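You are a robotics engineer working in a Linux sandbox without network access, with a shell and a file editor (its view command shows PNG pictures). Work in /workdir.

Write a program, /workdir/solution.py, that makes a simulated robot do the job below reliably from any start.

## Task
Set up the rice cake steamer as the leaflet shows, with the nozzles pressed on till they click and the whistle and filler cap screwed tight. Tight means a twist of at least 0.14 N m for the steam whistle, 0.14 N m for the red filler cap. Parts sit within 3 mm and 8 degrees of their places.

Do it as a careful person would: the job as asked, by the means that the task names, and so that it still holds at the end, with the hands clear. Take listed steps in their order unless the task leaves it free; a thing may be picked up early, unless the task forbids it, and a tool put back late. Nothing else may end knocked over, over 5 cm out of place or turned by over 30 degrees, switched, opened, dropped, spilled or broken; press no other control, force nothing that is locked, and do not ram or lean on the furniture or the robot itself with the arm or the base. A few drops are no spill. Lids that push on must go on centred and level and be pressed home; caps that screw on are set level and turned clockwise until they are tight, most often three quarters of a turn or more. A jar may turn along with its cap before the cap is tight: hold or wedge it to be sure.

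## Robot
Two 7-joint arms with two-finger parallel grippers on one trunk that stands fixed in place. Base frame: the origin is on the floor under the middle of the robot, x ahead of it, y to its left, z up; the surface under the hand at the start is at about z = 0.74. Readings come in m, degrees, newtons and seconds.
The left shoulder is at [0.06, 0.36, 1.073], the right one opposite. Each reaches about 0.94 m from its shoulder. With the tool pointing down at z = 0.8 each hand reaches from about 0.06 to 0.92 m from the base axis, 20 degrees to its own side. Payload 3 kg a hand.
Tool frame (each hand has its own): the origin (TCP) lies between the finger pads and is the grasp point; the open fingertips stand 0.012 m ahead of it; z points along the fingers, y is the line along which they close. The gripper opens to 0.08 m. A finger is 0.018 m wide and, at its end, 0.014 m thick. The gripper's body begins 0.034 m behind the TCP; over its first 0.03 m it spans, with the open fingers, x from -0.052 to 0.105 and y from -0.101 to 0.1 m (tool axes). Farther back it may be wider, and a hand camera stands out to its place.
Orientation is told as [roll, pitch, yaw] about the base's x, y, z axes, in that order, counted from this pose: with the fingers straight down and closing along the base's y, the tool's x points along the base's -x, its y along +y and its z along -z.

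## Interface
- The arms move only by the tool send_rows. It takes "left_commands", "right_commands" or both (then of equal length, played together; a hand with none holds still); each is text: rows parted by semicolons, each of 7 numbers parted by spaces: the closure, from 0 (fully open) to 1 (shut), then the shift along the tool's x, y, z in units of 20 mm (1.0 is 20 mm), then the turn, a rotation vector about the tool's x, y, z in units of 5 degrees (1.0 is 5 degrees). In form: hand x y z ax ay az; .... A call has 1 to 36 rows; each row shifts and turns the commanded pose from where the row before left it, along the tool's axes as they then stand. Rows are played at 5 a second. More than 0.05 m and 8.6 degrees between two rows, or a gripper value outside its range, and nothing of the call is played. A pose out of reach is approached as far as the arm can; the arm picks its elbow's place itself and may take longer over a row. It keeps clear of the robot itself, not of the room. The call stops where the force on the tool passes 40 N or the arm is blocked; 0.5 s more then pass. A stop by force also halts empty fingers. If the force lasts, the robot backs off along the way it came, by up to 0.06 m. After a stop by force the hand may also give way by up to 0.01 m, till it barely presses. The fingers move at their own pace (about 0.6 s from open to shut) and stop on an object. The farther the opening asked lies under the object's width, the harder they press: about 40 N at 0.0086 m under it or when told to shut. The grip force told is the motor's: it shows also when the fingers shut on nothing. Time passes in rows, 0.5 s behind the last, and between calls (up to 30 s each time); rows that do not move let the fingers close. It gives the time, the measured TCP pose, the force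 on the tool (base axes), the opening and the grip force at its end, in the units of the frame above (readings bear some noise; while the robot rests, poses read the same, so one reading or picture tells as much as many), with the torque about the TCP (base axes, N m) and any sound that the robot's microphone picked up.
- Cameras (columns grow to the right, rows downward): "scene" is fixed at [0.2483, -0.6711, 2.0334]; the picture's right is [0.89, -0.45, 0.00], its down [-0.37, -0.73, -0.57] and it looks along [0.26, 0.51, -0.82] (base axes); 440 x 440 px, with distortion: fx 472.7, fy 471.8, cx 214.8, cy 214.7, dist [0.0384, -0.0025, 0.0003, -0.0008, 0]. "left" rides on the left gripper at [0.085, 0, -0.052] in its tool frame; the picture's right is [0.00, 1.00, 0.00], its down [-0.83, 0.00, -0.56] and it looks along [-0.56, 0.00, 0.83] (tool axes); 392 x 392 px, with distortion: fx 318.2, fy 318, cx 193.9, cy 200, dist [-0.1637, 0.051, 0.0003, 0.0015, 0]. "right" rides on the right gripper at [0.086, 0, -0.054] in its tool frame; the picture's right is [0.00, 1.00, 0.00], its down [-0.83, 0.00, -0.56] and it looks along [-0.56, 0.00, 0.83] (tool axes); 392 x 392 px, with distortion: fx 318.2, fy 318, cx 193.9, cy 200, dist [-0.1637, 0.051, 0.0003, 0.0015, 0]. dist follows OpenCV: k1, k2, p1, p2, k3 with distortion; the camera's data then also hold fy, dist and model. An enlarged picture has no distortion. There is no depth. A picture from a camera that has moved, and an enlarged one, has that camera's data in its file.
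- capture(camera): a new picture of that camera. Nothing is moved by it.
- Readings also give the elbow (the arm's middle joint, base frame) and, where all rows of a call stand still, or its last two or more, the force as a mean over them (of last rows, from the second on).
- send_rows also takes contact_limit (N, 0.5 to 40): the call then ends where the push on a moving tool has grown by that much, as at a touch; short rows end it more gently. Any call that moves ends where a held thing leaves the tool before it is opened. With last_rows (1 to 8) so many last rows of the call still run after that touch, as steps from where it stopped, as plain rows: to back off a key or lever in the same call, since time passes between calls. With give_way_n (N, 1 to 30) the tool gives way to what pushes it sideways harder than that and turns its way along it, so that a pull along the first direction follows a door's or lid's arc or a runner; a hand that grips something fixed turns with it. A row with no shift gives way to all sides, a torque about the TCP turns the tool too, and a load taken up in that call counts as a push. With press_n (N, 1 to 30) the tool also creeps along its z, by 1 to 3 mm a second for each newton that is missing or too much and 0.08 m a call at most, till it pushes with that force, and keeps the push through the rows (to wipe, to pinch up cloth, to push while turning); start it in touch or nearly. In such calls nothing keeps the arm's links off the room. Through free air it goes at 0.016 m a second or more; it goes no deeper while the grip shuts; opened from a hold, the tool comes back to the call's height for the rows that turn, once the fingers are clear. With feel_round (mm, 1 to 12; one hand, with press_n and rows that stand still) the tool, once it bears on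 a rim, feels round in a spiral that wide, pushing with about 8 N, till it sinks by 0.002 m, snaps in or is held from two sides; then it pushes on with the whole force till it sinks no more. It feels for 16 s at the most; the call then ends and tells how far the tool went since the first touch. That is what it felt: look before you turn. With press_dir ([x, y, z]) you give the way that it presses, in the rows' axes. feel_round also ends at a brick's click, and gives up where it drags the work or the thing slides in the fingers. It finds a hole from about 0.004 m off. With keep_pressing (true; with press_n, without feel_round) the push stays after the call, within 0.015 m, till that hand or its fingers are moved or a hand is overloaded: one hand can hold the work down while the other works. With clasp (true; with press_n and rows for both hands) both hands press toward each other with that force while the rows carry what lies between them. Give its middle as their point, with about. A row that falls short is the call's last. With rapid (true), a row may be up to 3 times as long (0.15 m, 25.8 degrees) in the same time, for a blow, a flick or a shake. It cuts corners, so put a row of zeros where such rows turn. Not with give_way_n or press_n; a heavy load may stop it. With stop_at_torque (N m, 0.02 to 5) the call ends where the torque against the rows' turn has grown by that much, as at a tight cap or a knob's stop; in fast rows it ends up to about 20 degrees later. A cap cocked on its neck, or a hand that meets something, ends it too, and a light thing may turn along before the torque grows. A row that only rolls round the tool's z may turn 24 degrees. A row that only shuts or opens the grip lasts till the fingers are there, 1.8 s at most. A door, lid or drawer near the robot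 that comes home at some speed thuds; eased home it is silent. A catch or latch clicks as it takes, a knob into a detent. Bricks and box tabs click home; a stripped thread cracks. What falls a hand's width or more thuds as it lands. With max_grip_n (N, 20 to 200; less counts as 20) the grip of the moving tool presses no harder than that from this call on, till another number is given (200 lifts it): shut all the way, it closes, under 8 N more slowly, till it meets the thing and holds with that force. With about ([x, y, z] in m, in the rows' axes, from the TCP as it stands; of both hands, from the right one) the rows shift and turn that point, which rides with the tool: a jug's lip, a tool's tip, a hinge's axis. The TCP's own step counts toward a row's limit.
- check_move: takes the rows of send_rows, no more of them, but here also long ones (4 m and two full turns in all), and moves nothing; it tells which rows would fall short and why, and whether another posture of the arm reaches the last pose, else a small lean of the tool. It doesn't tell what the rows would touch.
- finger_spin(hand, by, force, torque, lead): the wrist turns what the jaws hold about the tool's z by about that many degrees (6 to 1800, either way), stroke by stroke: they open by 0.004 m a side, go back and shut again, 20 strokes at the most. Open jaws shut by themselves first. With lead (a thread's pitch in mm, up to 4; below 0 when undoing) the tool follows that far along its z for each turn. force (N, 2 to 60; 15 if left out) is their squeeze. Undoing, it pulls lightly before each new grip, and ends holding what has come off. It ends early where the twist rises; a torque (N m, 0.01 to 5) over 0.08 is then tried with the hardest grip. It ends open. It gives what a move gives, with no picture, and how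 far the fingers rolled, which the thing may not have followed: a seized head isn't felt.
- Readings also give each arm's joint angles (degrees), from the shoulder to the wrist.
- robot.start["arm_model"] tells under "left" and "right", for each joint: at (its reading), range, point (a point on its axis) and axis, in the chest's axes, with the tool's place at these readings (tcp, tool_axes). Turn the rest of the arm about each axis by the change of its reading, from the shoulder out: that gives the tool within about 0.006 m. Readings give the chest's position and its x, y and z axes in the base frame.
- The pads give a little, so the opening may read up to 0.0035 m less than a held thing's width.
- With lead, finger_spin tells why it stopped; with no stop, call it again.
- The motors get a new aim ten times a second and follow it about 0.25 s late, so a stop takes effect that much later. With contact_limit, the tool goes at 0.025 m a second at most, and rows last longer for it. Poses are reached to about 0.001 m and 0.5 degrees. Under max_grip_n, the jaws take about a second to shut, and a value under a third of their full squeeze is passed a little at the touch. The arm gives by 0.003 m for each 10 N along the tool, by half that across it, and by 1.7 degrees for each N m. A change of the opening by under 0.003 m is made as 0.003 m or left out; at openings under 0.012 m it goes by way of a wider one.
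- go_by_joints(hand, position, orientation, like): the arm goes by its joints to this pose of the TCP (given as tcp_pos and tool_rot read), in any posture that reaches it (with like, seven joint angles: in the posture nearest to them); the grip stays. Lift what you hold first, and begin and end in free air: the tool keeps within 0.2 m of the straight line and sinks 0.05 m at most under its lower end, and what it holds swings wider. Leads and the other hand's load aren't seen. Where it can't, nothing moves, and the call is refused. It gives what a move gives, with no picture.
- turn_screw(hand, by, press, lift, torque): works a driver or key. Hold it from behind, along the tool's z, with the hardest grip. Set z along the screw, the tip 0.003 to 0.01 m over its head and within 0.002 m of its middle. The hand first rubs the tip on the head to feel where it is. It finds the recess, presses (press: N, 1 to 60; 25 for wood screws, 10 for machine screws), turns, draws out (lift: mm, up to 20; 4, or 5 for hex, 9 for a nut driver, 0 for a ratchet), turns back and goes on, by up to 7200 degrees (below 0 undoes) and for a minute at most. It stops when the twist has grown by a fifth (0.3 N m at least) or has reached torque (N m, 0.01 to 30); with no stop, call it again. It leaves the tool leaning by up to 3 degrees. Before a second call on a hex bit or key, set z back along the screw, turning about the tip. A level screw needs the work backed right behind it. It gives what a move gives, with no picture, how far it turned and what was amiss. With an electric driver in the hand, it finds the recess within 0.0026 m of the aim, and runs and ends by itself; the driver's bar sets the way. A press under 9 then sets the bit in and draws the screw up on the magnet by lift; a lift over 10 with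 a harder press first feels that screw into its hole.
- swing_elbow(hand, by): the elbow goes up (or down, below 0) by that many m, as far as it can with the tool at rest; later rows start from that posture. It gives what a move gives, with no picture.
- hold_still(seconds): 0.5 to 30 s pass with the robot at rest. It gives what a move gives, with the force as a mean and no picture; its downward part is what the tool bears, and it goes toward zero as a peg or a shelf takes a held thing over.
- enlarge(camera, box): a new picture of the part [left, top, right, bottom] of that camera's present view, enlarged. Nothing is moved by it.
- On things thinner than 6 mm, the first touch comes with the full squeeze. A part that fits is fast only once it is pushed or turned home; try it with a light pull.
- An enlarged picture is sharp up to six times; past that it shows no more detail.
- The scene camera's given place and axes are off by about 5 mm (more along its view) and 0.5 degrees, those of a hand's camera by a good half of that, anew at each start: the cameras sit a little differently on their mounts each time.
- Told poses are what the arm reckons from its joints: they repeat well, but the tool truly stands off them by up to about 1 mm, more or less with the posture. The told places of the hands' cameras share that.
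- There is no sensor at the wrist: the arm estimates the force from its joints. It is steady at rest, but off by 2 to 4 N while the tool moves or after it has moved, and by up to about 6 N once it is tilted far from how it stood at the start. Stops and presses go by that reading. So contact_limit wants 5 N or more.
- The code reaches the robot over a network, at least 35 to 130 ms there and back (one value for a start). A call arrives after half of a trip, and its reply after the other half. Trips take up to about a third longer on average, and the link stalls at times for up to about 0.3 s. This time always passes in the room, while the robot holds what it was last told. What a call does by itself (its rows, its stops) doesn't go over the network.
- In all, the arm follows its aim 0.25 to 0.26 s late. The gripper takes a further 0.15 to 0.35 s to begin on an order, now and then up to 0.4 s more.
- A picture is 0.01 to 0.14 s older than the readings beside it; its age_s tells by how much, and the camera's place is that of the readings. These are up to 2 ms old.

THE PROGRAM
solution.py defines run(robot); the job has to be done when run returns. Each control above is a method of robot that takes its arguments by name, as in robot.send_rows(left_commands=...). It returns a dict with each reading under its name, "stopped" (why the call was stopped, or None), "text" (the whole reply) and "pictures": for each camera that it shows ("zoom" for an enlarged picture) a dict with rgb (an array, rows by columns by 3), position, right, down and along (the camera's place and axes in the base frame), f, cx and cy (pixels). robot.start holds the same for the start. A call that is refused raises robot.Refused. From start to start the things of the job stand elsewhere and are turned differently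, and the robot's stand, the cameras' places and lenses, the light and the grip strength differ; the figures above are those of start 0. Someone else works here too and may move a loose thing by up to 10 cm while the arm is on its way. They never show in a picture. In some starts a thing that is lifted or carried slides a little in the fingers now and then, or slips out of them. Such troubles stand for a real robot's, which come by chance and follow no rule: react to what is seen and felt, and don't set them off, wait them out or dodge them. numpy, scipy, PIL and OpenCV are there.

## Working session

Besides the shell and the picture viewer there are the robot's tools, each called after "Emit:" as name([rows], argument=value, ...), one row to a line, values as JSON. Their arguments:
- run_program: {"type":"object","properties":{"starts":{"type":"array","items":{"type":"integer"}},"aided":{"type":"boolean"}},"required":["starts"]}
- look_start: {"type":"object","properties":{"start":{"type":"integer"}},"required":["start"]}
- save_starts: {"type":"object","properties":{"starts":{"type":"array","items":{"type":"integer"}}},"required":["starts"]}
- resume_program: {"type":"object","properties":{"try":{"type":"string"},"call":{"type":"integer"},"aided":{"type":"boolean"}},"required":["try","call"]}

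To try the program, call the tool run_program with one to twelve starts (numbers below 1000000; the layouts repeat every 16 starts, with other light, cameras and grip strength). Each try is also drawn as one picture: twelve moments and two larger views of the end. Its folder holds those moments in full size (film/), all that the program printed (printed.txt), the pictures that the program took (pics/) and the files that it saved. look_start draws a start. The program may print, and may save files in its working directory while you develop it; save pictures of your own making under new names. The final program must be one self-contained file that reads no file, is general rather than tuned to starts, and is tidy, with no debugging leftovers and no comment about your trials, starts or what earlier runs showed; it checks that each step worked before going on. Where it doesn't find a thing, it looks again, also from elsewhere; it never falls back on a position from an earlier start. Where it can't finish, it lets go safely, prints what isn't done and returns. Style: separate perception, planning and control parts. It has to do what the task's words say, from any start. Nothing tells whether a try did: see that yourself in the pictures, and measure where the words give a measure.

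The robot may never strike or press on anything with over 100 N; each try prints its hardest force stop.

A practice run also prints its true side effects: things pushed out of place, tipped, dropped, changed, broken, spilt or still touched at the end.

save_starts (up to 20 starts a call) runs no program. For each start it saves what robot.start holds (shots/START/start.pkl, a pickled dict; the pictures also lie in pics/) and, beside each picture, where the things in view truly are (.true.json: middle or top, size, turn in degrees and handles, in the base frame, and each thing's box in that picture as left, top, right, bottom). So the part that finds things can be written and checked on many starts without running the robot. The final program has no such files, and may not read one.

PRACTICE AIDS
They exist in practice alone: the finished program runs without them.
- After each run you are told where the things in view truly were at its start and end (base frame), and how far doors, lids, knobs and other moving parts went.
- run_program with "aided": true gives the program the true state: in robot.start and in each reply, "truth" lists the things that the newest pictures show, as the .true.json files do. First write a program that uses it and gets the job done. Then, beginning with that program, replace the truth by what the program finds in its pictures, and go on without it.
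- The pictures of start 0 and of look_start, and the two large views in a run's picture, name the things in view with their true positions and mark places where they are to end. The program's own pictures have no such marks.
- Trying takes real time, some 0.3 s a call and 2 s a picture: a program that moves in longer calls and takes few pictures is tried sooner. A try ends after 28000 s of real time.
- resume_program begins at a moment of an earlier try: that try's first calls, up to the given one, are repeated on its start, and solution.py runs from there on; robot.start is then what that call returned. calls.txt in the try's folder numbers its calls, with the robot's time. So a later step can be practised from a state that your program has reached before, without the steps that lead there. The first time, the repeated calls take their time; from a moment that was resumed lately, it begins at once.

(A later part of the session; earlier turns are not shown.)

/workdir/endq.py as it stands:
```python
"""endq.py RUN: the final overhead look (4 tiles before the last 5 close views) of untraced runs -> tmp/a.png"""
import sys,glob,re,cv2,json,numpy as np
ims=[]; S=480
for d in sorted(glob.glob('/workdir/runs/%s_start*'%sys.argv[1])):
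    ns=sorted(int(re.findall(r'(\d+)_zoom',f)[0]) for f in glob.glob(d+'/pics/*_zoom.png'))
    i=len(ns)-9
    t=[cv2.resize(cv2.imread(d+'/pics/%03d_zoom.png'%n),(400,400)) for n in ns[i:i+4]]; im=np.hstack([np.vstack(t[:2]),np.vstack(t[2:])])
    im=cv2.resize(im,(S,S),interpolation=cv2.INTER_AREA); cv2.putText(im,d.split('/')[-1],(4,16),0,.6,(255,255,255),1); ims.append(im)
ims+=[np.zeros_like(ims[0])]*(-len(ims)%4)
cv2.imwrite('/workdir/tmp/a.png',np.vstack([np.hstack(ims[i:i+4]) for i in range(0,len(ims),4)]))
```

Emit:
run_program(starts=[158,159,160,161,162,163])

```text
start 158: the program ran to its end; ended at 1340 s after 847 calls; force stops 0; side effects: none; picture: runs/062_start158/film.png
truly, at the start (base frame, m): steamer boiler middle [0.601, 0.155, 0.782], turned 6.0 degrees; steamer lid middle [0.766, 0.429, 0.76], turned -81.0 degrees; cake strainer middle [0.514, -0.064, 0.748], turned -117.0 degrees; bamboo mould middle [0.798, 0.064, 0.776], turned 21.0 degrees; cake strainer middle [0.589, 0.0, 0.748], turned -25.0 degrees; bamboo mould middle [0.8, -0.003, 0.776], turned 5.0 degrees; cake strainer middle [0.6, -0.135, 0.748], turned -16.0 degrees; bamboo mould middle [0.495, -0.234, 0.776], turned -132.0 degrees; cake strainer middle [0.818, -0.132, 0.748], turned -106.0 degrees; bamboo mould middle [0.81, -0.39, 0.776], turned -39.0 degrees; cake pusher middle [0.676, -0.239, 0.803], turned -95.0 degrees; steam nozzle middle [0.635, 0.386, 0.749], turned 1.0 degrees; steam nozzle middle [0.62, 0.477, 0.749], turned -6.0 degrees; steam nozzle middle [0.583, 0.572, 0.749], turned 56.0 degrees; steam nozzle middle [0.525, 0.359, 0.749], turned 164.0 degrees; steam whistle middle [0.791, 0.173, 0.75], turned -98.0 degrees
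truly, at the end (base frame, m): steamer boiler middle [0.6, 0.155, 0.782], turned 6.0 degrees; steamer lid middle [0.601, 0.155, 0.837], turned -175.0 degrees; bamboo mould middle [0.688, 0.195, 0.868], turned 41.0 degrees; cake strainer middle [0.567, 0.184, 0.849], turned 71.0 degrees; bamboo mould middle [0.509, 0.179, 0.868], turned 25.0 degrees; bamboo mould middle [0.568, 0.184, 0.869], turned 118.0 degrees; cake strainer middle [0.509, 0.179, 0.848], turned -161.0 degrees; bamboo mould middle [0.628, 0.189, 0.868], turned -20.0 degrees; cake pusher middle [0.497, 0.11, 0.887], turned -77.0 degrees; steam nozzle middle [0.688, 0.196, 0.837], turned -69.0 degrees; steam nozzle middle [0.628, 0.19, 0.838], turned 148.0 degrees; steam nozzle middle [0.568, 0.184, 0.838], turned 77.0 degrees; steam nozzle middle [0.508, 0.178, 0.837], turned -130.0 degrees; steam whistle middle [0.55, 0.116, 0.858], turned -43.0 degrees; red filler cap middle [0.694, 0.131, 0.835], turned 21.0 degrees
Trouble with the filler cap: the filler cap cannot be set in as it is held.
Trouble with the whistle: the whistle is not where it was.
The steamer is set up.

start 159: the program ran to its end; ended at 1101 s after 765 calls; force stops 0; side effects: none; picture: runs/062_start159/film.png
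truly, at the start (base frame, m): steamer boiler middle [0.608, 0.086, 0.782], turned -179.0 degrees; steamer lid middle [0.679, 0.566, 0.76], turned 68.0 degrees; cake strainer middle [0.588, -0.22, 0.748], turned -15.0 degrees; bamboo mould middle [0.564, -0.052, 0.776], turned 89.0 degrees; cake strainer middle [0.783, -0.203, 0.748], turned 177.0 degrees; bamboo mould middle [0.552, -0.378, 0.776], turned -147.0 degrees; cake strainer middle [0.482, -0.115, 0.748], turned -40.0 degrees; bamboo mould middle [0.412, -0.164, 0.776], turned 33.0 degrees; cake strainer middle [0.507, -0.275, 0.748], turned -2.0 degrees; bamboo mould middle [0.83, -0.27, 0.776], turned -162.0 degrees; cake pusher middle [0.666, -0.33, 0.803], turned -88.0 degrees; steam nozzle middle [0.595, 0.256, 0.749], turned 110.0 degrees; steam nozzle middle [0.701, 0.231, 0.749], turned -102.0 degrees; steam nozzle middle [0.753, 0.347, 0.749], turned -97.0 degrees; steam nozzle middle [0.588, 0.359, 0.749], turned -76.0 degrees; steam whistle middle [0.714, -0.045, 0.75], turned 44.0 degrees
truly, at the end (base frame, m): steamer boiler middle [0.608, 0.086, 0.782], turned -179.0 degrees; steamer lid middle [0.609, 0.086, 0.837], turned -179.0 degrees; bamboo mould middle [0.638, 0.119, 0.868], turned 31.0 degrees; bamboo mould middle [0.698, 0.119, 0.868], turned 8.0 degrees; cake pusher middle [0.501, 0.05, 0.887], turned -104.0 degrees; steam nozzle middle [0.578, 0.118, 0.838], turned 85.0 degrees; steam nozzle middle [0.698, 0.12, 0.838], turned -179.0 degrees; steam nozzle middle [0.638, 0.119, 0.838], turned -12.0 degrees; steam nozzle middle [0.518, 0.117, 0.838], turned -75.0 degrees; steam whistle middle [0.554, 0.052, 0.858], turned -128.0 degrees; red filler cap middle [0.699, 0.055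, 0.835], turned 135.0 degrees
Trouble with the mould: the mould is not where it was.
The steamer is set up.

start 160: the program ran to its end; ended at 1130 s after 854 calls; force stops 0; side effects: none; picture: runs/062_start160/film.png
truly, at the start (base frame, m): steamer boiler middle [0.535, 0.176, 0.782], turned -2.0 degrees; steamer lid middle [0.755, 0.415, 0.76], turned -90.0 degrees; cake strainer middle [0.495, -0.131, 0.748], turned -65.0 degrees; bamboo mould middle [0.811, -0.265, 0.776], turned -147.0 degrees; cake strainer middle [0.592, -0.286, 0.748], turned 9.0 degrees; bamboo mould middle [0.456, -0.299, 0.776], turned -53.0 degrees; cake strainer middle [0.591, 0.013, 0.748], turned -149.0 degrees; bamboo mould middle [0.442, -0.379, 0.776], turned -153.0 degrees; cake strainer middle [0.59, -0.338, 0.748], turned 70.0 degrees; bamboo mould middle [0.743, -0.235, 0.776], turned -5.0 degrees; cake pusher middle [0.653, -0.283, 0.803], turned -93.0 degrees; steam nozzle middle [0.572, 0.414, 0.749], turned -160.0 degrees; steam nozzle middle [0.783, 0.63, 0.749], turned 122.0 degrees; steam nozzle middle [0.641, 0.516, 0.749], turned 113.0 degrees; steam whistle middle [0.75, -0.132, 0.75], turned 114.0 degrees; red filler cap middle [0.73, -0.393, 0.747], turned -40.0 degrees
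truly, at the end (base frame, m): steamer boiler middle [0.533, 0.175, 0.782], turned -2.0 degrees; steamer lid middle [0.534, 0.176, 0.837], turned 178.0 degrees; bamboo mould middle [0.565, 0.207, 0.868], turned 16.0 degrees; cake strainer middle [0.445, 0.212, 0.849], turned -174.0 degrees; bamboo mould middle [0.506, 0.209, 0.868], turned 35.0 degrees; bamboo mould middle [0.445, 0.21, 0.869], turned -152.0 degrees; bamboo mould middle [0.625, 0.204, 0.868], turned 173.0 degrees; cake pusher middle [0.425, 0.143, 0.887], turned 177.0 degrees; steam nozzle middle [0.565, 0.207, 0.837], turned -99.0 degrees; steam nozzle middle [0.625, 0.204, 0.837], turned -128.0 degrees; steam whistle middle [0.478, 0.144, 0.858], turned -63.0 degrees; red filler cap middle [0.623, 0.139, 0.835], turned 18.0 degrees
Trouble with the nozzle: the left arm did not get through (stopped in row 9 (left hand): the held thing left the tool; the commanded pose is now the measured one).
Trouble with the mould: the right arm did not get through (stopped in row 5 (right hand): the held thing left the tool; the commanded pose is now the measured one).
The steamer is set up.

start 161: the program ran to its end; ended at 1205 s after 820 calls; force stops 1, the hardest at 40 N; side effects: none; picture: runs/062_start161/film.png
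truly, at the start (base frame, m): steamer boiler middle [0.731, 0.186, 0.782], turned -70.0 degrees; steamer lid middle [0.841, 0.576, 0.76], turned -177.0 degrees; cake strainer middle [0.871, -0.134, 0.748], turned 83.0 degrees; bamboo mould middle [0.432, 0.071, 0.776], turned -131.0 degrees; cake strainer middle [0.66, -0.066, 0.748], turned 6.0 degrees; bamboo mould middle [0.556, -0.219, 0.776], turned -159.0 degrees; cake strainer middle [0.525, 0.07, 0.748], turned -53.0 degrees; bamboo mould middle [0.647, -0.172, 0.776], turned -170.0 degrees; cake strainer middle [0.791, -0.209, 0.748], turned -134.0 degrees; bamboo mould middle [0.85, -0.057, 0.776], turned -145.0 degrees; cake pusher middle [0.718, -0.254, 0.803], turned -92.0 degrees; steam nozzle middle [0.863, 0.398, 0.749], turned 77.0 degrees; steam nozzle middle [0.48, 0.365, 0.749], turned 165.0 degrees; steam nozzle middle [0.514, 0.266, 0.749], turned -172.0 degrees; steam nozzle middle [0.537, 0.536, 0.749], turned 14.0 degrees; steam whistle middle [0.577, -0.103, 0.75], turned -47.0 degrees
truly, at the end (base frame, m): steamer boiler middle [0.73, 0.187, 0.782], turned -70.0 degrees; steamer lid middle [0.731, 0.186, 0.837], turned 110.0 degrees; cake strainer middle [0.731, 0.281, 0.848], turned 55.0 degrees; bamboo mould middle [0.792, 0.112, 0.868], turned 143.0 degrees; cake strainer middle [0.772, 0.168, 0.848], turned -4.0 degrees; bamboo mould middle [0.772, 0.168, 0.868], turned -155.0 degrees; bamboo mould middle [0.752, 0.224, 0.868], turned -151.0 degrees; cake strainer middle [0.752, 0.226, 0.848], turned -87.0 degrees; bamboo mould middle [0.731, 0.281, 0.868], turned 167.0 degrees; cake pusher middle [0.66, 0.275, 0.887], turned -117.0 degrees; steam nozzle middle [0.731, 0.282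, 0.837], turned -9.0 degrees; steam nozzle middle [0.751, 0.225, 0.837], turned 79.0 degrees; steam nozzle middle [0.772, 0.169, 0.837], turned 78.0 degrees; steam nozzle middle [0.792, 0.112, 0.837], turned -117.0 degrees; steam whistle middle [0.681, 0.226, 0.858], turned 147.0 degrees; red filler cap middle [0.731, 0.09, 0.835], turned 99.0 degrees
Trouble with the nozzle: the left arm did not get through (stopped in row 5 (left hand): the held thing left the tool; the commanded pose is now the measured one).
The steamer is set up.

start 162: the program ran to its end; ended at 1146 s after 652 calls; force stops 0; side effects: none; picture: runs/062_start162/film.png
truly, at the start (base frame, m): steamer boiler middle [0.585, 0.186, 0.782], turned 92.0 degrees; steamer lid middle [0.699, 0.574, 0.76], turned 149.0 degrees; cake strainer middle [0.839, -0.309, 0.748], turned -36.0 degrees; bamboo mould middle [0.75, 0.043, 0.776], turned -86.0 degrees; cake strainer middle [0.565, -0.228, 0.748], turned -171.0 degrees; bamboo mould middle [0.715, -0.31, 0.776], turned -92.0 degrees; cake strainer middle [0.73, 0.099, 0.748], turned 30.0 degrees; bamboo mould middle [0.397, 0.044, 0.776], turned 115.0 degrees; cake strainer middle [0.488, -0.07, 0.748], turned 27.0 degrees; bamboo mould middle [0.915, -0.277, 0.776], turned -28.0 degrees; cake pusher middle [0.608, -0.23, 0.803], turned -83.0 degrees; steam nozzle middle [0.344, 0.247, 0.749], turned -27.0 degrees; steam nozzle middle [0.718, 0.295, 0.749], turned 27.0 degrees; steam nozzle middle [0.498, 0.387, 0.749], turned 84.0 degrees; steam nozzle middle [0.436, 0.252, 0.749], turned 39.0 degrees; steam whistle middle [0.66, -0.145, 0.75], turned -47.0 degrees
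truly, at the end (base frame, m): steamer boiler middle [0.585, 0.188, 0.782], turned 92.0 degrees; steamer lid middle [0.585, 0.189, 0.837], turned 92.0 degrees; bamboo mould middle [0.619, 0.159, 0.868], turned 47.0 degrees; bamboo mould middle [0.619, 0.1, 0.868], turned -15.0 degrees; cake strainer middle [0.617, 0.22, 0.849], turned -81.0 degrees; bamboo mould middle [0.617, 0.218, 0.868], turned 160.0 degrees; bamboo mould middle [0.615, 0.28, 0.868], turned 31.0 degrees; cake pusher middle [0.547, 0.296, 0.887], turned 122.0 degrees; steam nozzle middle [0.62, 0.1, 0.837], turned 139.0 degrees; steam nozzle middle [0.616, 0.219, 0.838], turned -137.0 degrees; steam nozzle middle [0.615, 0.279, 0.837], turned 175.0 degrees; steam whistle middle [0.55, 0.242, 0.858], turned -179.0 degrees; red filler cap middle [0.555, 0.098, 0.835], turned 137.0 degrees
The steamer is set up.

start 163: the program ran to its end; ended at 1251 s after 926 calls; force stops 0; side effects: none; picture: runs/062_start163/film.png
truly, at the start (base frame, m): steamer boiler middle [0.55, 0.242, 0.782], turned 31.0 degrees; steamer lid middle [0.724, 0.599, 0.76], turned 86.0 degrees; cake strainer middle [0.52, -0.096, 0.748], turned -62.0 degrees; bamboo mould middle [0.596, 0.044, 0.776], turned -151.0 degrees; cake strainer middle [0.618, -0.105, 0.748], turned -72.0 degrees; bamboo mould middle [0.463, -0.031, 0.776], turned -175.0 degrees; cake strainer middle [0.786, -0.25, 0.748], turned 77.0 degrees; bamboo mould middle [0.564, -0.212, 0.776], turned 109.0 degrees; cake strainer middle [0.508, 0.072, 0.748], turned -117.0 degrees; bamboo mould middle [0.718, -0.341, 0.776], turned -26.0 degrees; cake pusher middle [0.67, -0.215, 0.803], turned -90.0 degrees; steam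 nozzle middle [0.583, 0.449, 0.749], turned 164.0 degrees; steam nozzle middle [0.464, 0.56, 0.749], turned -134.0 degrees; steam nozzle middle [0.505, 0.457, 0.749], turned 23.0 degrees; steam nozzle middle [0.549, 0.534, 0.749], turned 74.0 degrees; steam whistle middle [0.817, 0.094, 0.75], turned 97.0 degrees
truly, at the end (base frame, m): steamer boiler middle [0.551, 0.242, 0.782], turned 31.0 degrees; steamer lid middle [0.551, 0.243, 0.837], turned -149.0 degrees; bamboo mould middle [0.612, 0.316, 0.869], turned -76.0 degrees; bamboo mould middle [0.56, 0.285, 0.868], turned 142.0 degrees; bamboo mould middle [0.457, 0.224, 0.868], turned -151.0 degrees; cake strainer middle [0.458, 0.224, 0.848], turned -176.0 degrees; bamboo mould middle [0.509, 0.254, 0.868], turned -10.0 degrees; cake pusher middle [0.477, 0.156, 0.887], turned 119.0 degrees; steam nozzle middle [0.612, 0.316, 0.838], turned 59.0 degrees; steam nozzle middle [0.509, 0.255, 0.837], turned -118.0 degrees; steam nozzle middle [0.458, 0.224, 0.838], turned 115.0 degrees; steam nozzle middle [0.56, 0.286, 0.837], turned 99.0 degrees; steam whistle middle [0.522, 0.185, 0.858], turned -75.0 degrees; red filler cap middle [0.645, 0.261, 0.835], turned -84.0 degrees
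Trouble with the nozzle: the nozzle is not where it was.
Trouble with the nozzle: the left arm did not get through (stopped in row 6 (left hand): the held thing left the tool; the commanded pose is now the measured one).
Trouble with the mould: the right arm did not get through (stopped in row 9 (right hand): the held thing left the tool; the commanded pose is now the measured one).
The steamer is set up.
```

Emit:
run_program(starts=[164,165,166,167,168,169])

```text
start 164: the program ran to its end; ended at 886 s after 620 calls; force stops 0; side effects: none; picture: runs/063_start164/film.png
truly, at the start (base frame, m): steamer boiler middle [0.519, -0.042, 0.782], turned 158.0 degrees; steamer lid middle [0.845, 0.401, 0.76], turned -65.0 degrees; cake strainer middle [0.628, -0.512, 0.748], turned -72.0 degrees; bamboo mould middle [0.753, -0.116, 0.776], turned -172.0 degrees; cake strainer middle [0.731, -0.424, 0.748], turned -89.0 degrees; bamboo mould middle [0.554, -0.41, 0.776], turned -59.0 degrees; cake strainer middle [0.853, -0.298, 0.748], turned -95.0 degrees; bamboo mould middle [0.762, -0.479, 0.776], turned -153.0 degrees; cake strainer middle [0.746, -0.202, 0.748], turned 6.0 degrees; bamboo mould middle [0.531, -0.274, 0.776], turned -80.0 degrees; cake pusher middle [0.654, -0.408, 0.803], turned -94.0 degrees; steam nozzle middle [0.797, 0.023, 0.749], turned -29.0 degrees; steam nozzle middle [0.67, 0.226, 0.749], turned -175.0 degrees; steam nozzle middle [0.591, 0.421, 0.749], turned -9.0 degrees; steam nozzle middle [0.41, 0.291, 0.749], turned 46.0 degrees; steam whistle middle [0.465, -0.192, 0.75], turned -177.0 degrees
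truly, at the end (base frame, m): steamer boiler middle [0.519, -0.042, 0.782], turned 158.0 degrees; steamer lid middle [0.518, -0.042, 0.837], turned -23.0 degrees; bamboo mould middle [0.478, -0.059, 0.868], turned 118.0 degrees; bamboo mould middle [0.534, -0.083, 0.868], turned -77.0 degrees; bamboo mould middle [0.589, -0.105, 0.868], turned -133.0 degrees; cake pusher middle [0.631, -0.05, 0.887], turned -172.0 degrees; steam nozzle middle [0.589, -0.106, 0.837], turned -36.0 degrees; steam nozzle middle [0.423, -0.036, 0.838], turned 24.0 degrees; steam nozzle middle [0.478, -0.059, 0.838], turned -52.0 degrees; steam nozzle middle [0.534, -0.083, 0.837], turned -38.0 degrees; steam whistle middle [0.582, -0.031, 0.858], turned 83.0 degrees; red filler cap middle [0.448, 0.024, 0.835], turned -81.0 degrees
The steamer is set up.

start 165: the program ran to its end; ended at 1204 s after 863 calls; force stops 0; side effects: none; picture: runs/063_start165/film.png
truly, at the start (base frame, m): steamer boiler middle [0.608, 0.193, 0.782], turned -77.0 degrees; steamer lid middle [0.721, 0.623, 0.76], turned 108.0 degrees; cake strainer middle [0.732, -0.146, 0.748], turned -102.0 degrees; bamboo mould middle [0.804, -0.17, 0.776], turned -165.0 degrees; cake strainer middle [0.48, 0.104, 0.748], turned 89.0 degrees; bamboo mould middle [0.4, -0.048, 0.776], turned 171.0 degrees; cake strainer middle [0.745, 0.107, 0.748], turned 118.0 degrees; bamboo mould middle [0.605, -0.074, 0.776], turned -177.0 degrees; cake strainer middle [0.629, -0.243, 0.748], turned 33.0 degrees; bamboo mould middle [0.595, -0.018, 0.776], turned -177.0 degrees; cake pusher middle [0.67, -0.215, 0.803], turned -90.0 degrees; steam nozzle middle [0.707, 0.409, 0.749], turned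 28.0 degrees; steam nozzle middle [0.425, 0.179, 0.749], turned -116.0 degrees; steam nozzle middle [0.564, 0.617, 0.749], turned -116.0 degrees; steam nozzle middle [0.543, 0.44, 0.749], turned -30.0 degrees; steam whistle middle [0.745, 0.181, 0.75], turned 169.0 degrees
truly, at the end (base frame, m): steamer boiler middle [0.607, 0.194, 0.782], turned -77.0 degrees; steamer lid middle [0.608, 0.194, 0.837], turned 103.0 degrees; bamboo mould middle [0.617, 0.29, 0.868], turned -62.0 degrees; bamboo mould middle [0.633, 0.231, 0.868], turned 140.0 degrees; cake strainer middle [0.633, 0.231, 0.848], turned 117.0 degrees; bamboo mould middle [0.646, 0.173, 0.868], turned -58.0 degrees; bamboo mould middle [0.661, 0.114, 0.868], turned 90.0 degrees; cake pusher middle [0.548, 0.29, 0.887], turned -152.0 degrees; steam nozzle middle [0.66, 0.114, 0.837], turned 41.0 degrees; steam nozzle middle [0.618, 0.289, 0.838], turned -132.0 degrees; steam nozzle middle [0.646, 0.172, 0.837], turned 32.0 degrees; steam nozzle middle [0.632, 0.231, 0.837], turned -121.0 degrees; steam whistle middle [0.562, 0.24, 0.858], turned 58.0 degrees; red filler cap middle [0.597, 0.099, 0.835], turned -125.0 degrees
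Trouble with the whistle: the fingers did not shut on the whistle as they should.
Trouble with the nozzle: the nozzle is not where it was.
Trouble with the pusher: the pusher does not sit where it should.
The steamer is set up.

start 166: the program ran to its end; ended at 1025 s after 644 calls; force stops 0; side effects: none; picture: runs/063_start166/film.png
truly, at the start (base frame, m): steamer boiler middle [0.497, 0.022, 0.782], turned -2.0 degrees; steamer lid middle [0.763, 0.305, 0.76], turned -88.0 degrees; cake strainer middle [0.763, -0.184, 0.749], turned -143.0 degrees; bamboo mould middle [0.529, -0.188, 0.776], turned -25.0 degrees; cake strainer middle [0.536, -0.334, 0.748], turned 163.0 degrees; bamboo mould middle [0.576, -0.269, 0.776], turned -172.0 degrees; cake strainer middle [0.534, -0.387, 0.748], turned 80.0 degrees; bamboo mould middle [0.541, -0.116, 0.776], turned -167.0 degrees; cake strainer middle [0.718, -0.412, 0.748], turned 174.0 degrees; bamboo mould middle [0.53, -0.473, 0.776], turned 17.0 degrees; cake pusher middle [0.67, -0.365, 0.803], turned -90.0 degrees; steam nozzle middle [0.765, 0.088, 0.749], turned 7.0 degrees; steam nozzle middle [0.606, 0.239, 0.749], turned -16.0 degrees; steam nozzle middle [0.453, 0.214, 0.749], turned 3.0 degrees; steam whistle middle [0.787, -0.245, 0.75], turned 161.0 degrees; red filler cap middle [0.749, -0.162, 0.747], turned 106.0 degrees
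truly, at the end (base frame, m): steamer boiler middle [0.499, 0.025, 0.782], turned -3.0 degrees; steamer lid middle [0.5, 0.025, 0.837], turned 177.0 degrees; cake strainer middle [0.412, 0.063, 0.849], turned -143.0 degrees; bamboo mould middle [0.473, 0.06, 0.868], turned -88.0 degrees; bamboo mould middle [0.531, 0.056, 0.869], turned 26.0 degrees; bamboo mould middle [0.592, 0.052, 0.868], turned 169.0 degrees; bamboo mould middle [0.413, 0.064, 0.868], turned 0.0 degrees; cake pusher middle [0.39, -0.004, 0.887], turned -48.0 degrees; steam nozzle middle [0.412, 0.063, 0.838], turned 59.0 degrees; steam nozzle middle [0.592, 0.052, 0.837], turned -4.0 degrees; steam nozzle middle [0.532, 0.056, 0.838], turned -179.0 degrees; steam nozzle middle [0.472, 0.059, 0.837], turned -126.0 degrees; steam whistle middle [0.443, -0.005, 0.858], turned -80.0 degrees; red filler cap middle [0.588, -0.013, 0.835], turned 133.0 degrees
The steamer is set up.

start 167: the program ran to its end; ended at 1161 s after 771 calls; force stops 0; side effects: none; picture: runs/063_start167/film.png
truly, at the start (base frame, m): steamer boiler middle [0.637, 0.097, 0.782], turned -87.0 degrees; steamer lid middle [0.816, 0.493, 0.76], turned -164.0 degrees; cake strainer middle [0.802, 0.09, 0.748], turned 72.0 degrees; bamboo mould middle [0.742, -0.127, 0.776], turned 166.0 degrees; bamboo mould middle [0.399, 0.009, 0.776], turned 178.0 degrees; cake strainer middle [0.75, -0.058, 0.748], turned 129.0 degrees; bamboo mould middle [0.473, -0.033, 0.776], turned 96.0 degrees; cake strainer middle [0.622, -0.414, 0.748], turned 67.0 degrees; bamboo mould middle [0.553, -0.347, 0.776], turned 87.0 degrees; cake pusher middle [0.673, -0.351, 0.803], turned -89.0 degrees;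 steam nozzle middle [0.519, 0.154, 0.749], turned -78.0 degrees; steam nozzle middle [0.51, 0.606, 0.749], turned 103.0 degrees; steam nozzle middle [0.511, 0.342, 0.749], turned 54.0 degrees; steam nozzle middle [0.689, 0.305, 0.749], turned -94.0 degrees; steam whistle middle [0.498, 0.081, 0.75], turned 120.0 degrees; red filler cap middle [0.799, -0.201, 0.747], turned 123.0 degrees
truly, at the end (base frame, m): steamer boiler middle [0.637, 0.096, 0.782], turned -87.0 degrees; steamer lid middle [0.637, 0.097, 0.837], turned -87.0 degrees; cake strainer middle [0.607, 0.065, 0.848], turned -105.0 degrees; cake pusher middle [0.678, -0.009, 0.887], turned 120.0 degrees; steam nozzle middle [0.61, 0.005, 0.837], turned 13.0 degrees; steam nozzle middle [0.607, 0.065, 0.837], turned -19.0 degrees; steam nozzle middle [0.6, 0.185, 0.837], turned 15.0 degrees; steam whistle middle [0.674, 0.044, 0.858], turned -78.0 degrees; red filler cap middle [0.665, 0.189, 0.835], turned 157.0 degrees
Trouble with the filler cap: the filler cap is not where it was.
The steamer is set up.

start 168: the program ran to its end; ended at 1115 s after 752 calls; force stops 0; side effects: none; picture: runs/063_start168/film.png
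truly, at the start (base frame, m): steamer boiler middle [0.634, 0.159, 0.782], turned -88.0 degrees; steamer lid middle [0.683, 0.53, 0.76], turned -91.0 degrees; cake strainer middle [0.711, -0.273, 0.748], turned -47.0 degrees; bamboo mould middle [0.539, -0.037, 0.776], turned -29.0 degrees; cake strainer middle [0.858, -0.097, 0.748], turned -140.0 degrees; bamboo mould middle [0.795, 0.155, 0.776], turned -23.0 degrees; cake strainer middle [0.639, -0.313, 0.748], turned 159.0 degrees; bamboo mould middle [0.528, -0.182, 0.776], turned -164.0 degrees; cake strainer middle [0.807, -0.107, 0.748], turned 27.0 degrees; bamboo mould middle [0.434, -0.234, 0.776], turned -78.0 degrees; cake pusher middle [0.663, -0.243, 0.803], turned -93.0 degrees; steam nozzle middle [0.507, 0.062, 0.749], turned -100.0 degrees; steam nozzle middle [0.548, 0.391, 0.749], turned 127.0 degrees; steam nozzle middle [0.518, 0.135, 0.749], turned 69.0 degrees; steam nozzle middle [0.404, 0.216, 0.749], turned 82.0 degrees; steam whistle middle [0.765, -0.107, 0.75], turned 72.0 degrees
truly, at the end (base frame, m): steamer boiler middle [0.634, 0.158, 0.782], turned -88.0 degrees; steamer lid middle [0.635, 0.159, 0.837], turned -88.0 degrees; bamboo mould middle [0.601, 0.248, 0.869], turned -162.0 degrees; cake strainer middle [0.606, 0.068, 0.848], turned -94.0 degrees; bamboo mould middle [0.605, 0.128, 0.868], turned -39.0 degrees; bamboo mould middle [0.603, 0.188, 0.868], turned 51.0 degrees; cake strainer middle [0.602, 0.189, 0.848], turned 118.0 degrees; bamboo mould middle [0.607, 0.069, 0.868], turned -85.0 degrees; cake pusher middle [0.675, 0.053, 0.887], turned 49.0 degrees; steam nozzle middle [0.604, 0.128, 0.838], turned -46.0 degrees; steam nozzle middle [0.6, 0.248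, 0.838], turned -156.0 degrees; steam nozzle middle [0.606, 0.068, 0.837], turned 165.0 degrees; steam nozzle middle [0.602, 0.188, 0.837], turned -125.0 degrees; steam whistle middle [0.671, 0.106, 0.858], turned -53.0 degrees; red filler cap middle [0.665, 0.251, 0.835], turned -61.0 degrees
Trouble with the pusher: the pusher does not sit where it should.
The steamer is set up.

start 169: the program ran to its end; ended at 1000 s after 654 calls; force stops 0; side effects: none; picture: runs/063_start169/film.png
truly, at the start (base frame, m): steamer boiler middle [0.556, 0.111, 0.782], turned -175.0 degrees; steamer lid middle [0.738, 0.423, 0.76], turned 76.0 degrees; cake strainer middle [0.587, -0.452, 0.748], turned 12.0 degrees; bamboo mould middle [0.519, -0.339, 0.776], turned 168.0 degrees; cake strainer middle [0.602, -0.166, 0.748], turned -77.0 degrees; bamboo mould middle [0.844, -0.397, 0.776], turned -7.0 degrees; cake strainer middle [0.771, -0.244, 0.748], turned -40.0 degrees; bamboo mould middle [0.339, -0.121, 0.776], turned 39.0 degrees; cake strainer middle [0.683, -0.426, 0.748], turned -165.0 degrees; bamboo mould middle [0.817, -0.314, 0.776], turned -108.0 degrees; cake pusher middle [0.665, -0.36, 0.803], turned -101.0 degrees; steam nozzle middle [0.589, 0.346, 0.749], turned 135.0 degrees; steam nozzle middle [0.509, 0.236, 0.749], turned -124.0 degrees; steam nozzle middle [0.432, 0.44, 0.749], turned -51.0 degrees; steam nozzle middle [0.515, 0.341, 0.749], turned 5.0 degrees; steam whistle middle [0.482, -0.06, 0.75], turned 48.0 degrees
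truly, at the end (base frame, m): steamer boiler middle [0.556, 0.111, 0.782], turned -175.0 degrees; steamer lid middle [0.556, 0.111, 0.837], turned -175.0 degrees; bamboo mould middle [0.523, 0.14, 0.868], turned -127.0 degrees; cake strainer middle [0.643, 0.15, 0.848], turned -28.0 degrees; bamboo mould middle [0.464, 0.134, 0.868], turned -152.0 degrees; bamboo mould middle [0.643, 0.151, 0.868], turned 80.0 degrees; bamboo mould middle [0.583, 0.146, 0.868], turned -56.0 degrees; cake pusher middle [0.451, 0.065, 0.887], turned -146.0 degrees; steam nozzle middle [0.642, 0.151, 0.837], turned 1.0 degrees; steam nozzle middle [0.463, 0.134, 0.838], turned -135.0 degrees; steam nozzle middle [0.523, 0.14, 0.837], turned 58.0 degrees; steam nozzle middle [0.583, 0.145, 0.838], turned -73.0 degrees; steam whistle middle [0.504, 0.072, 0.858], turned -60.0 degrees; red filler cap middle [0.648, 0.086, 0.835], turned 141.0 degrees
The steamer is set up.
```

```bash
cd /workdir; python3 endq.py '06[23]'; ls -d runs/06[23]*
```

```text
runs/062_start158
runs/062_start159
runs/062_start160
runs/062_start161
runs/062_start162
runs/062_start163
runs/063_start164
runs/063_start165
runs/063_start166
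runs/063_start167
runs/063_start168
runs/063_start169
```

View /workdir/tmp/a.png

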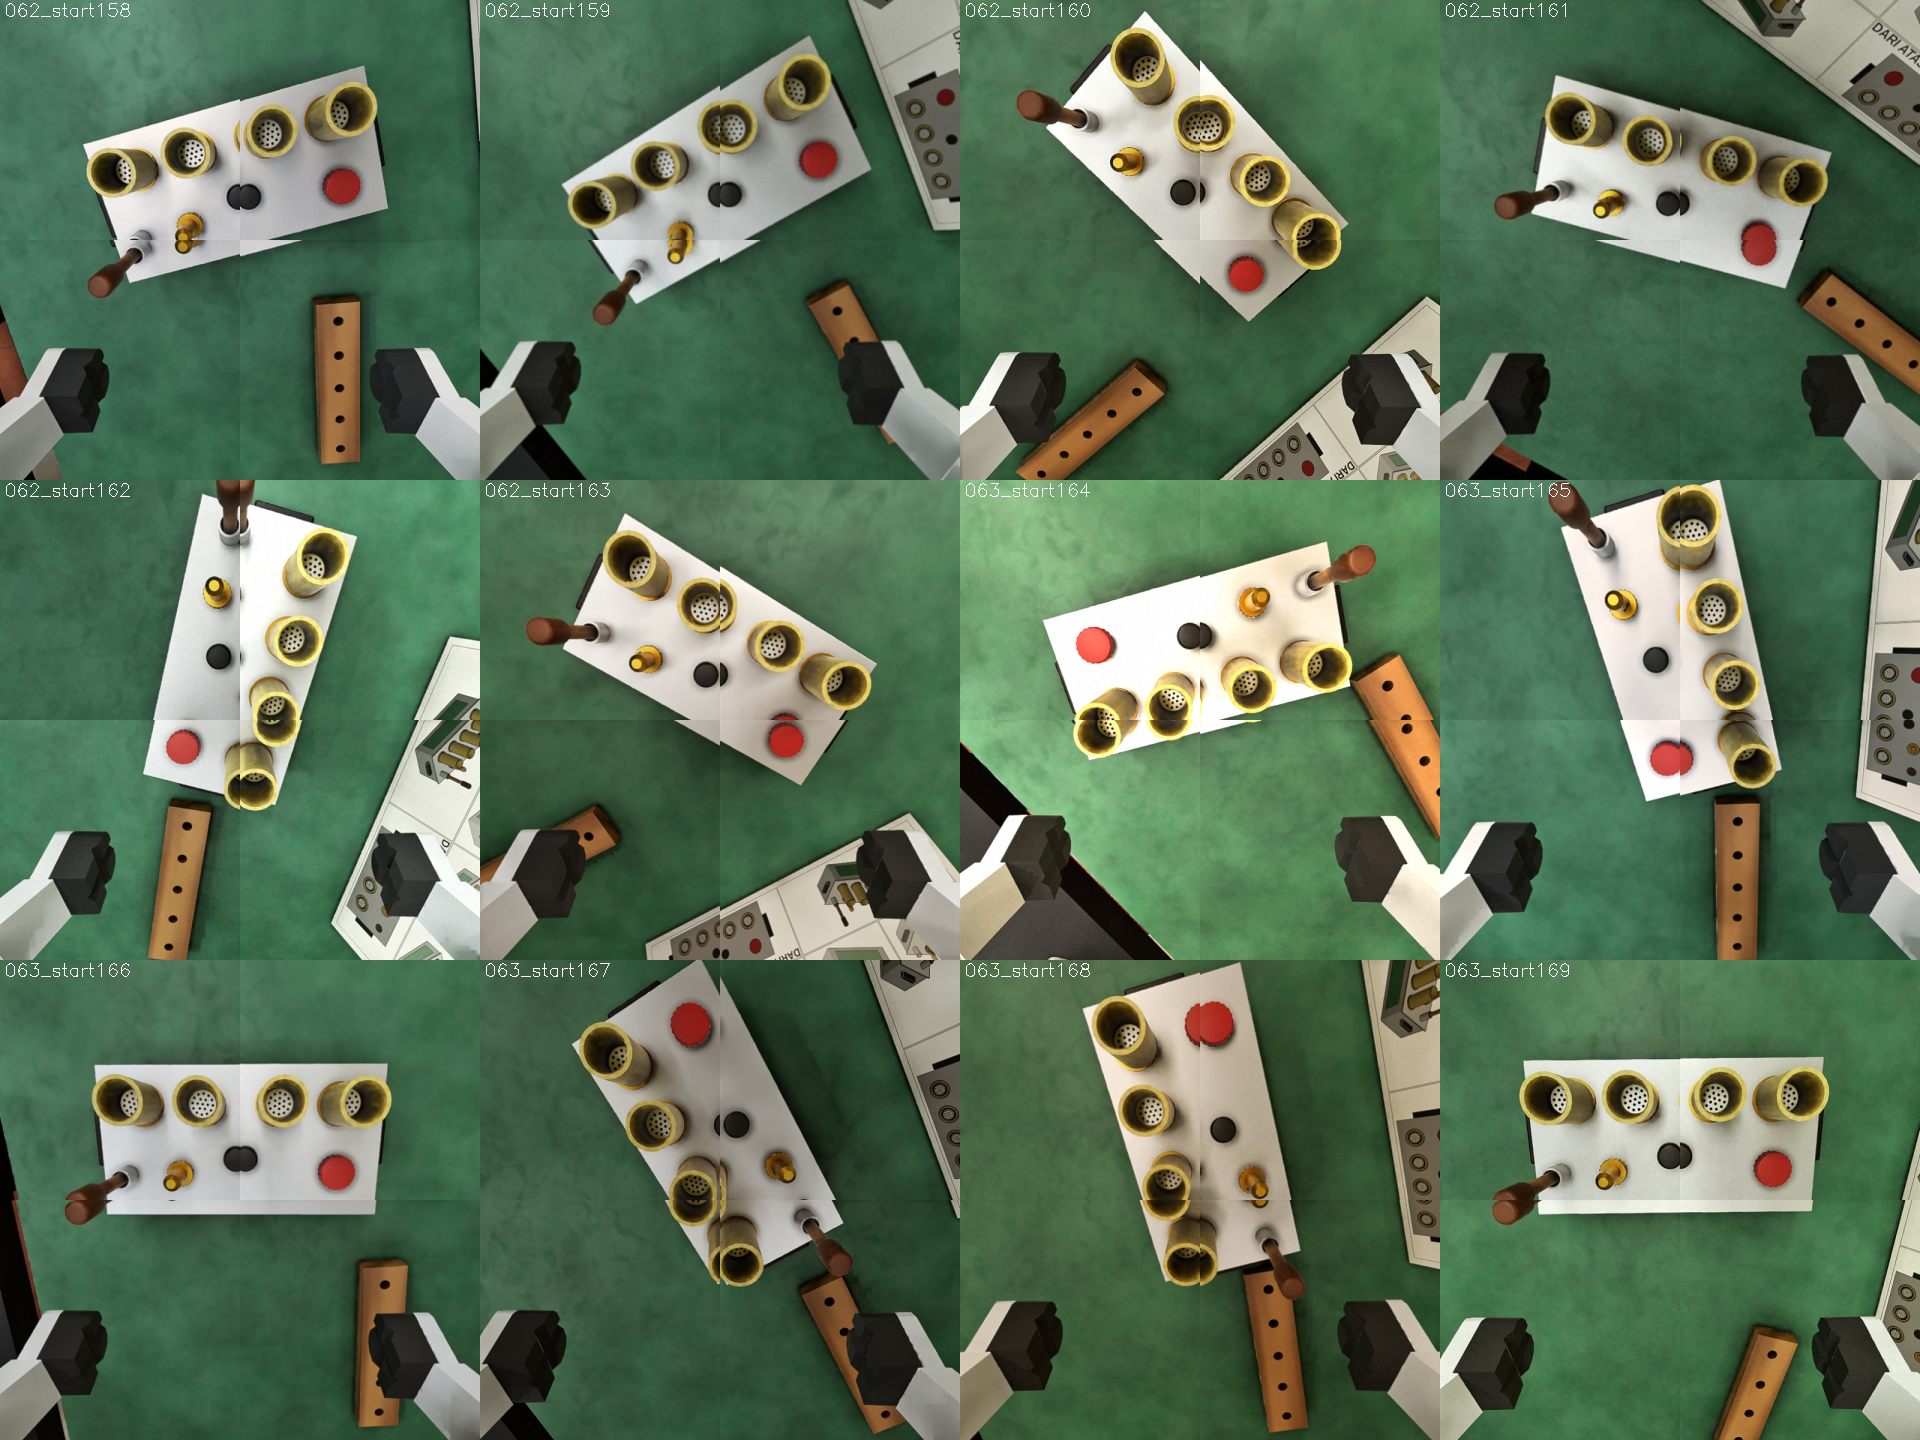

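```bash
cd /workdir; for d in runs/06[23]_start*; do cmp solution.py $d/solution.py || echo "differs $d"; done; grep -cE "open\(|pickle|truth|/workdir" solution.py; grep -E "^(import|from) " solution.py; tail -5 solution.py; cat runs/06[23]_start*/printed.txt | sed -E 's/\(stopped in row [0-9]+ \((left|right) hand\): //; s/; the commanded.*//' | sort | uniq -c
```

```text
0
import collections
import contextlib
import functools
import itertools
from dataclasses import dataclass, replace
import cv2
import numpy as np
from scipy.ndimage import find_objects, maximum_filter1d
from scipy.spatial.transform import Rotation

def run(robot):
    job = Job(robot)
    job.run()
    job.report()
     12 The steamer is set up.
      1 Trouble with the filler cap: the filler cap cannot be set in as it is held.
      1 Trouble with the filler cap: the filler cap is not where it was.
      1 Trouble with the mould: the mould is not where it was.
      2 Trouble with the mould: the right arm did not get through the held thing left the tool
      3 Trouble with the nozzle: the left arm did not get through the held thing left the tool
      2 Trouble with the nozzle: the nozzle is not where it was.
      2 Trouble with the pusher: the pusher does not sit where it should.
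      1 Trouble with the whistle: the fingers did not shut on the whistle as they should.
      1 Trouble with the whistle: the whistle is not where it was.
```

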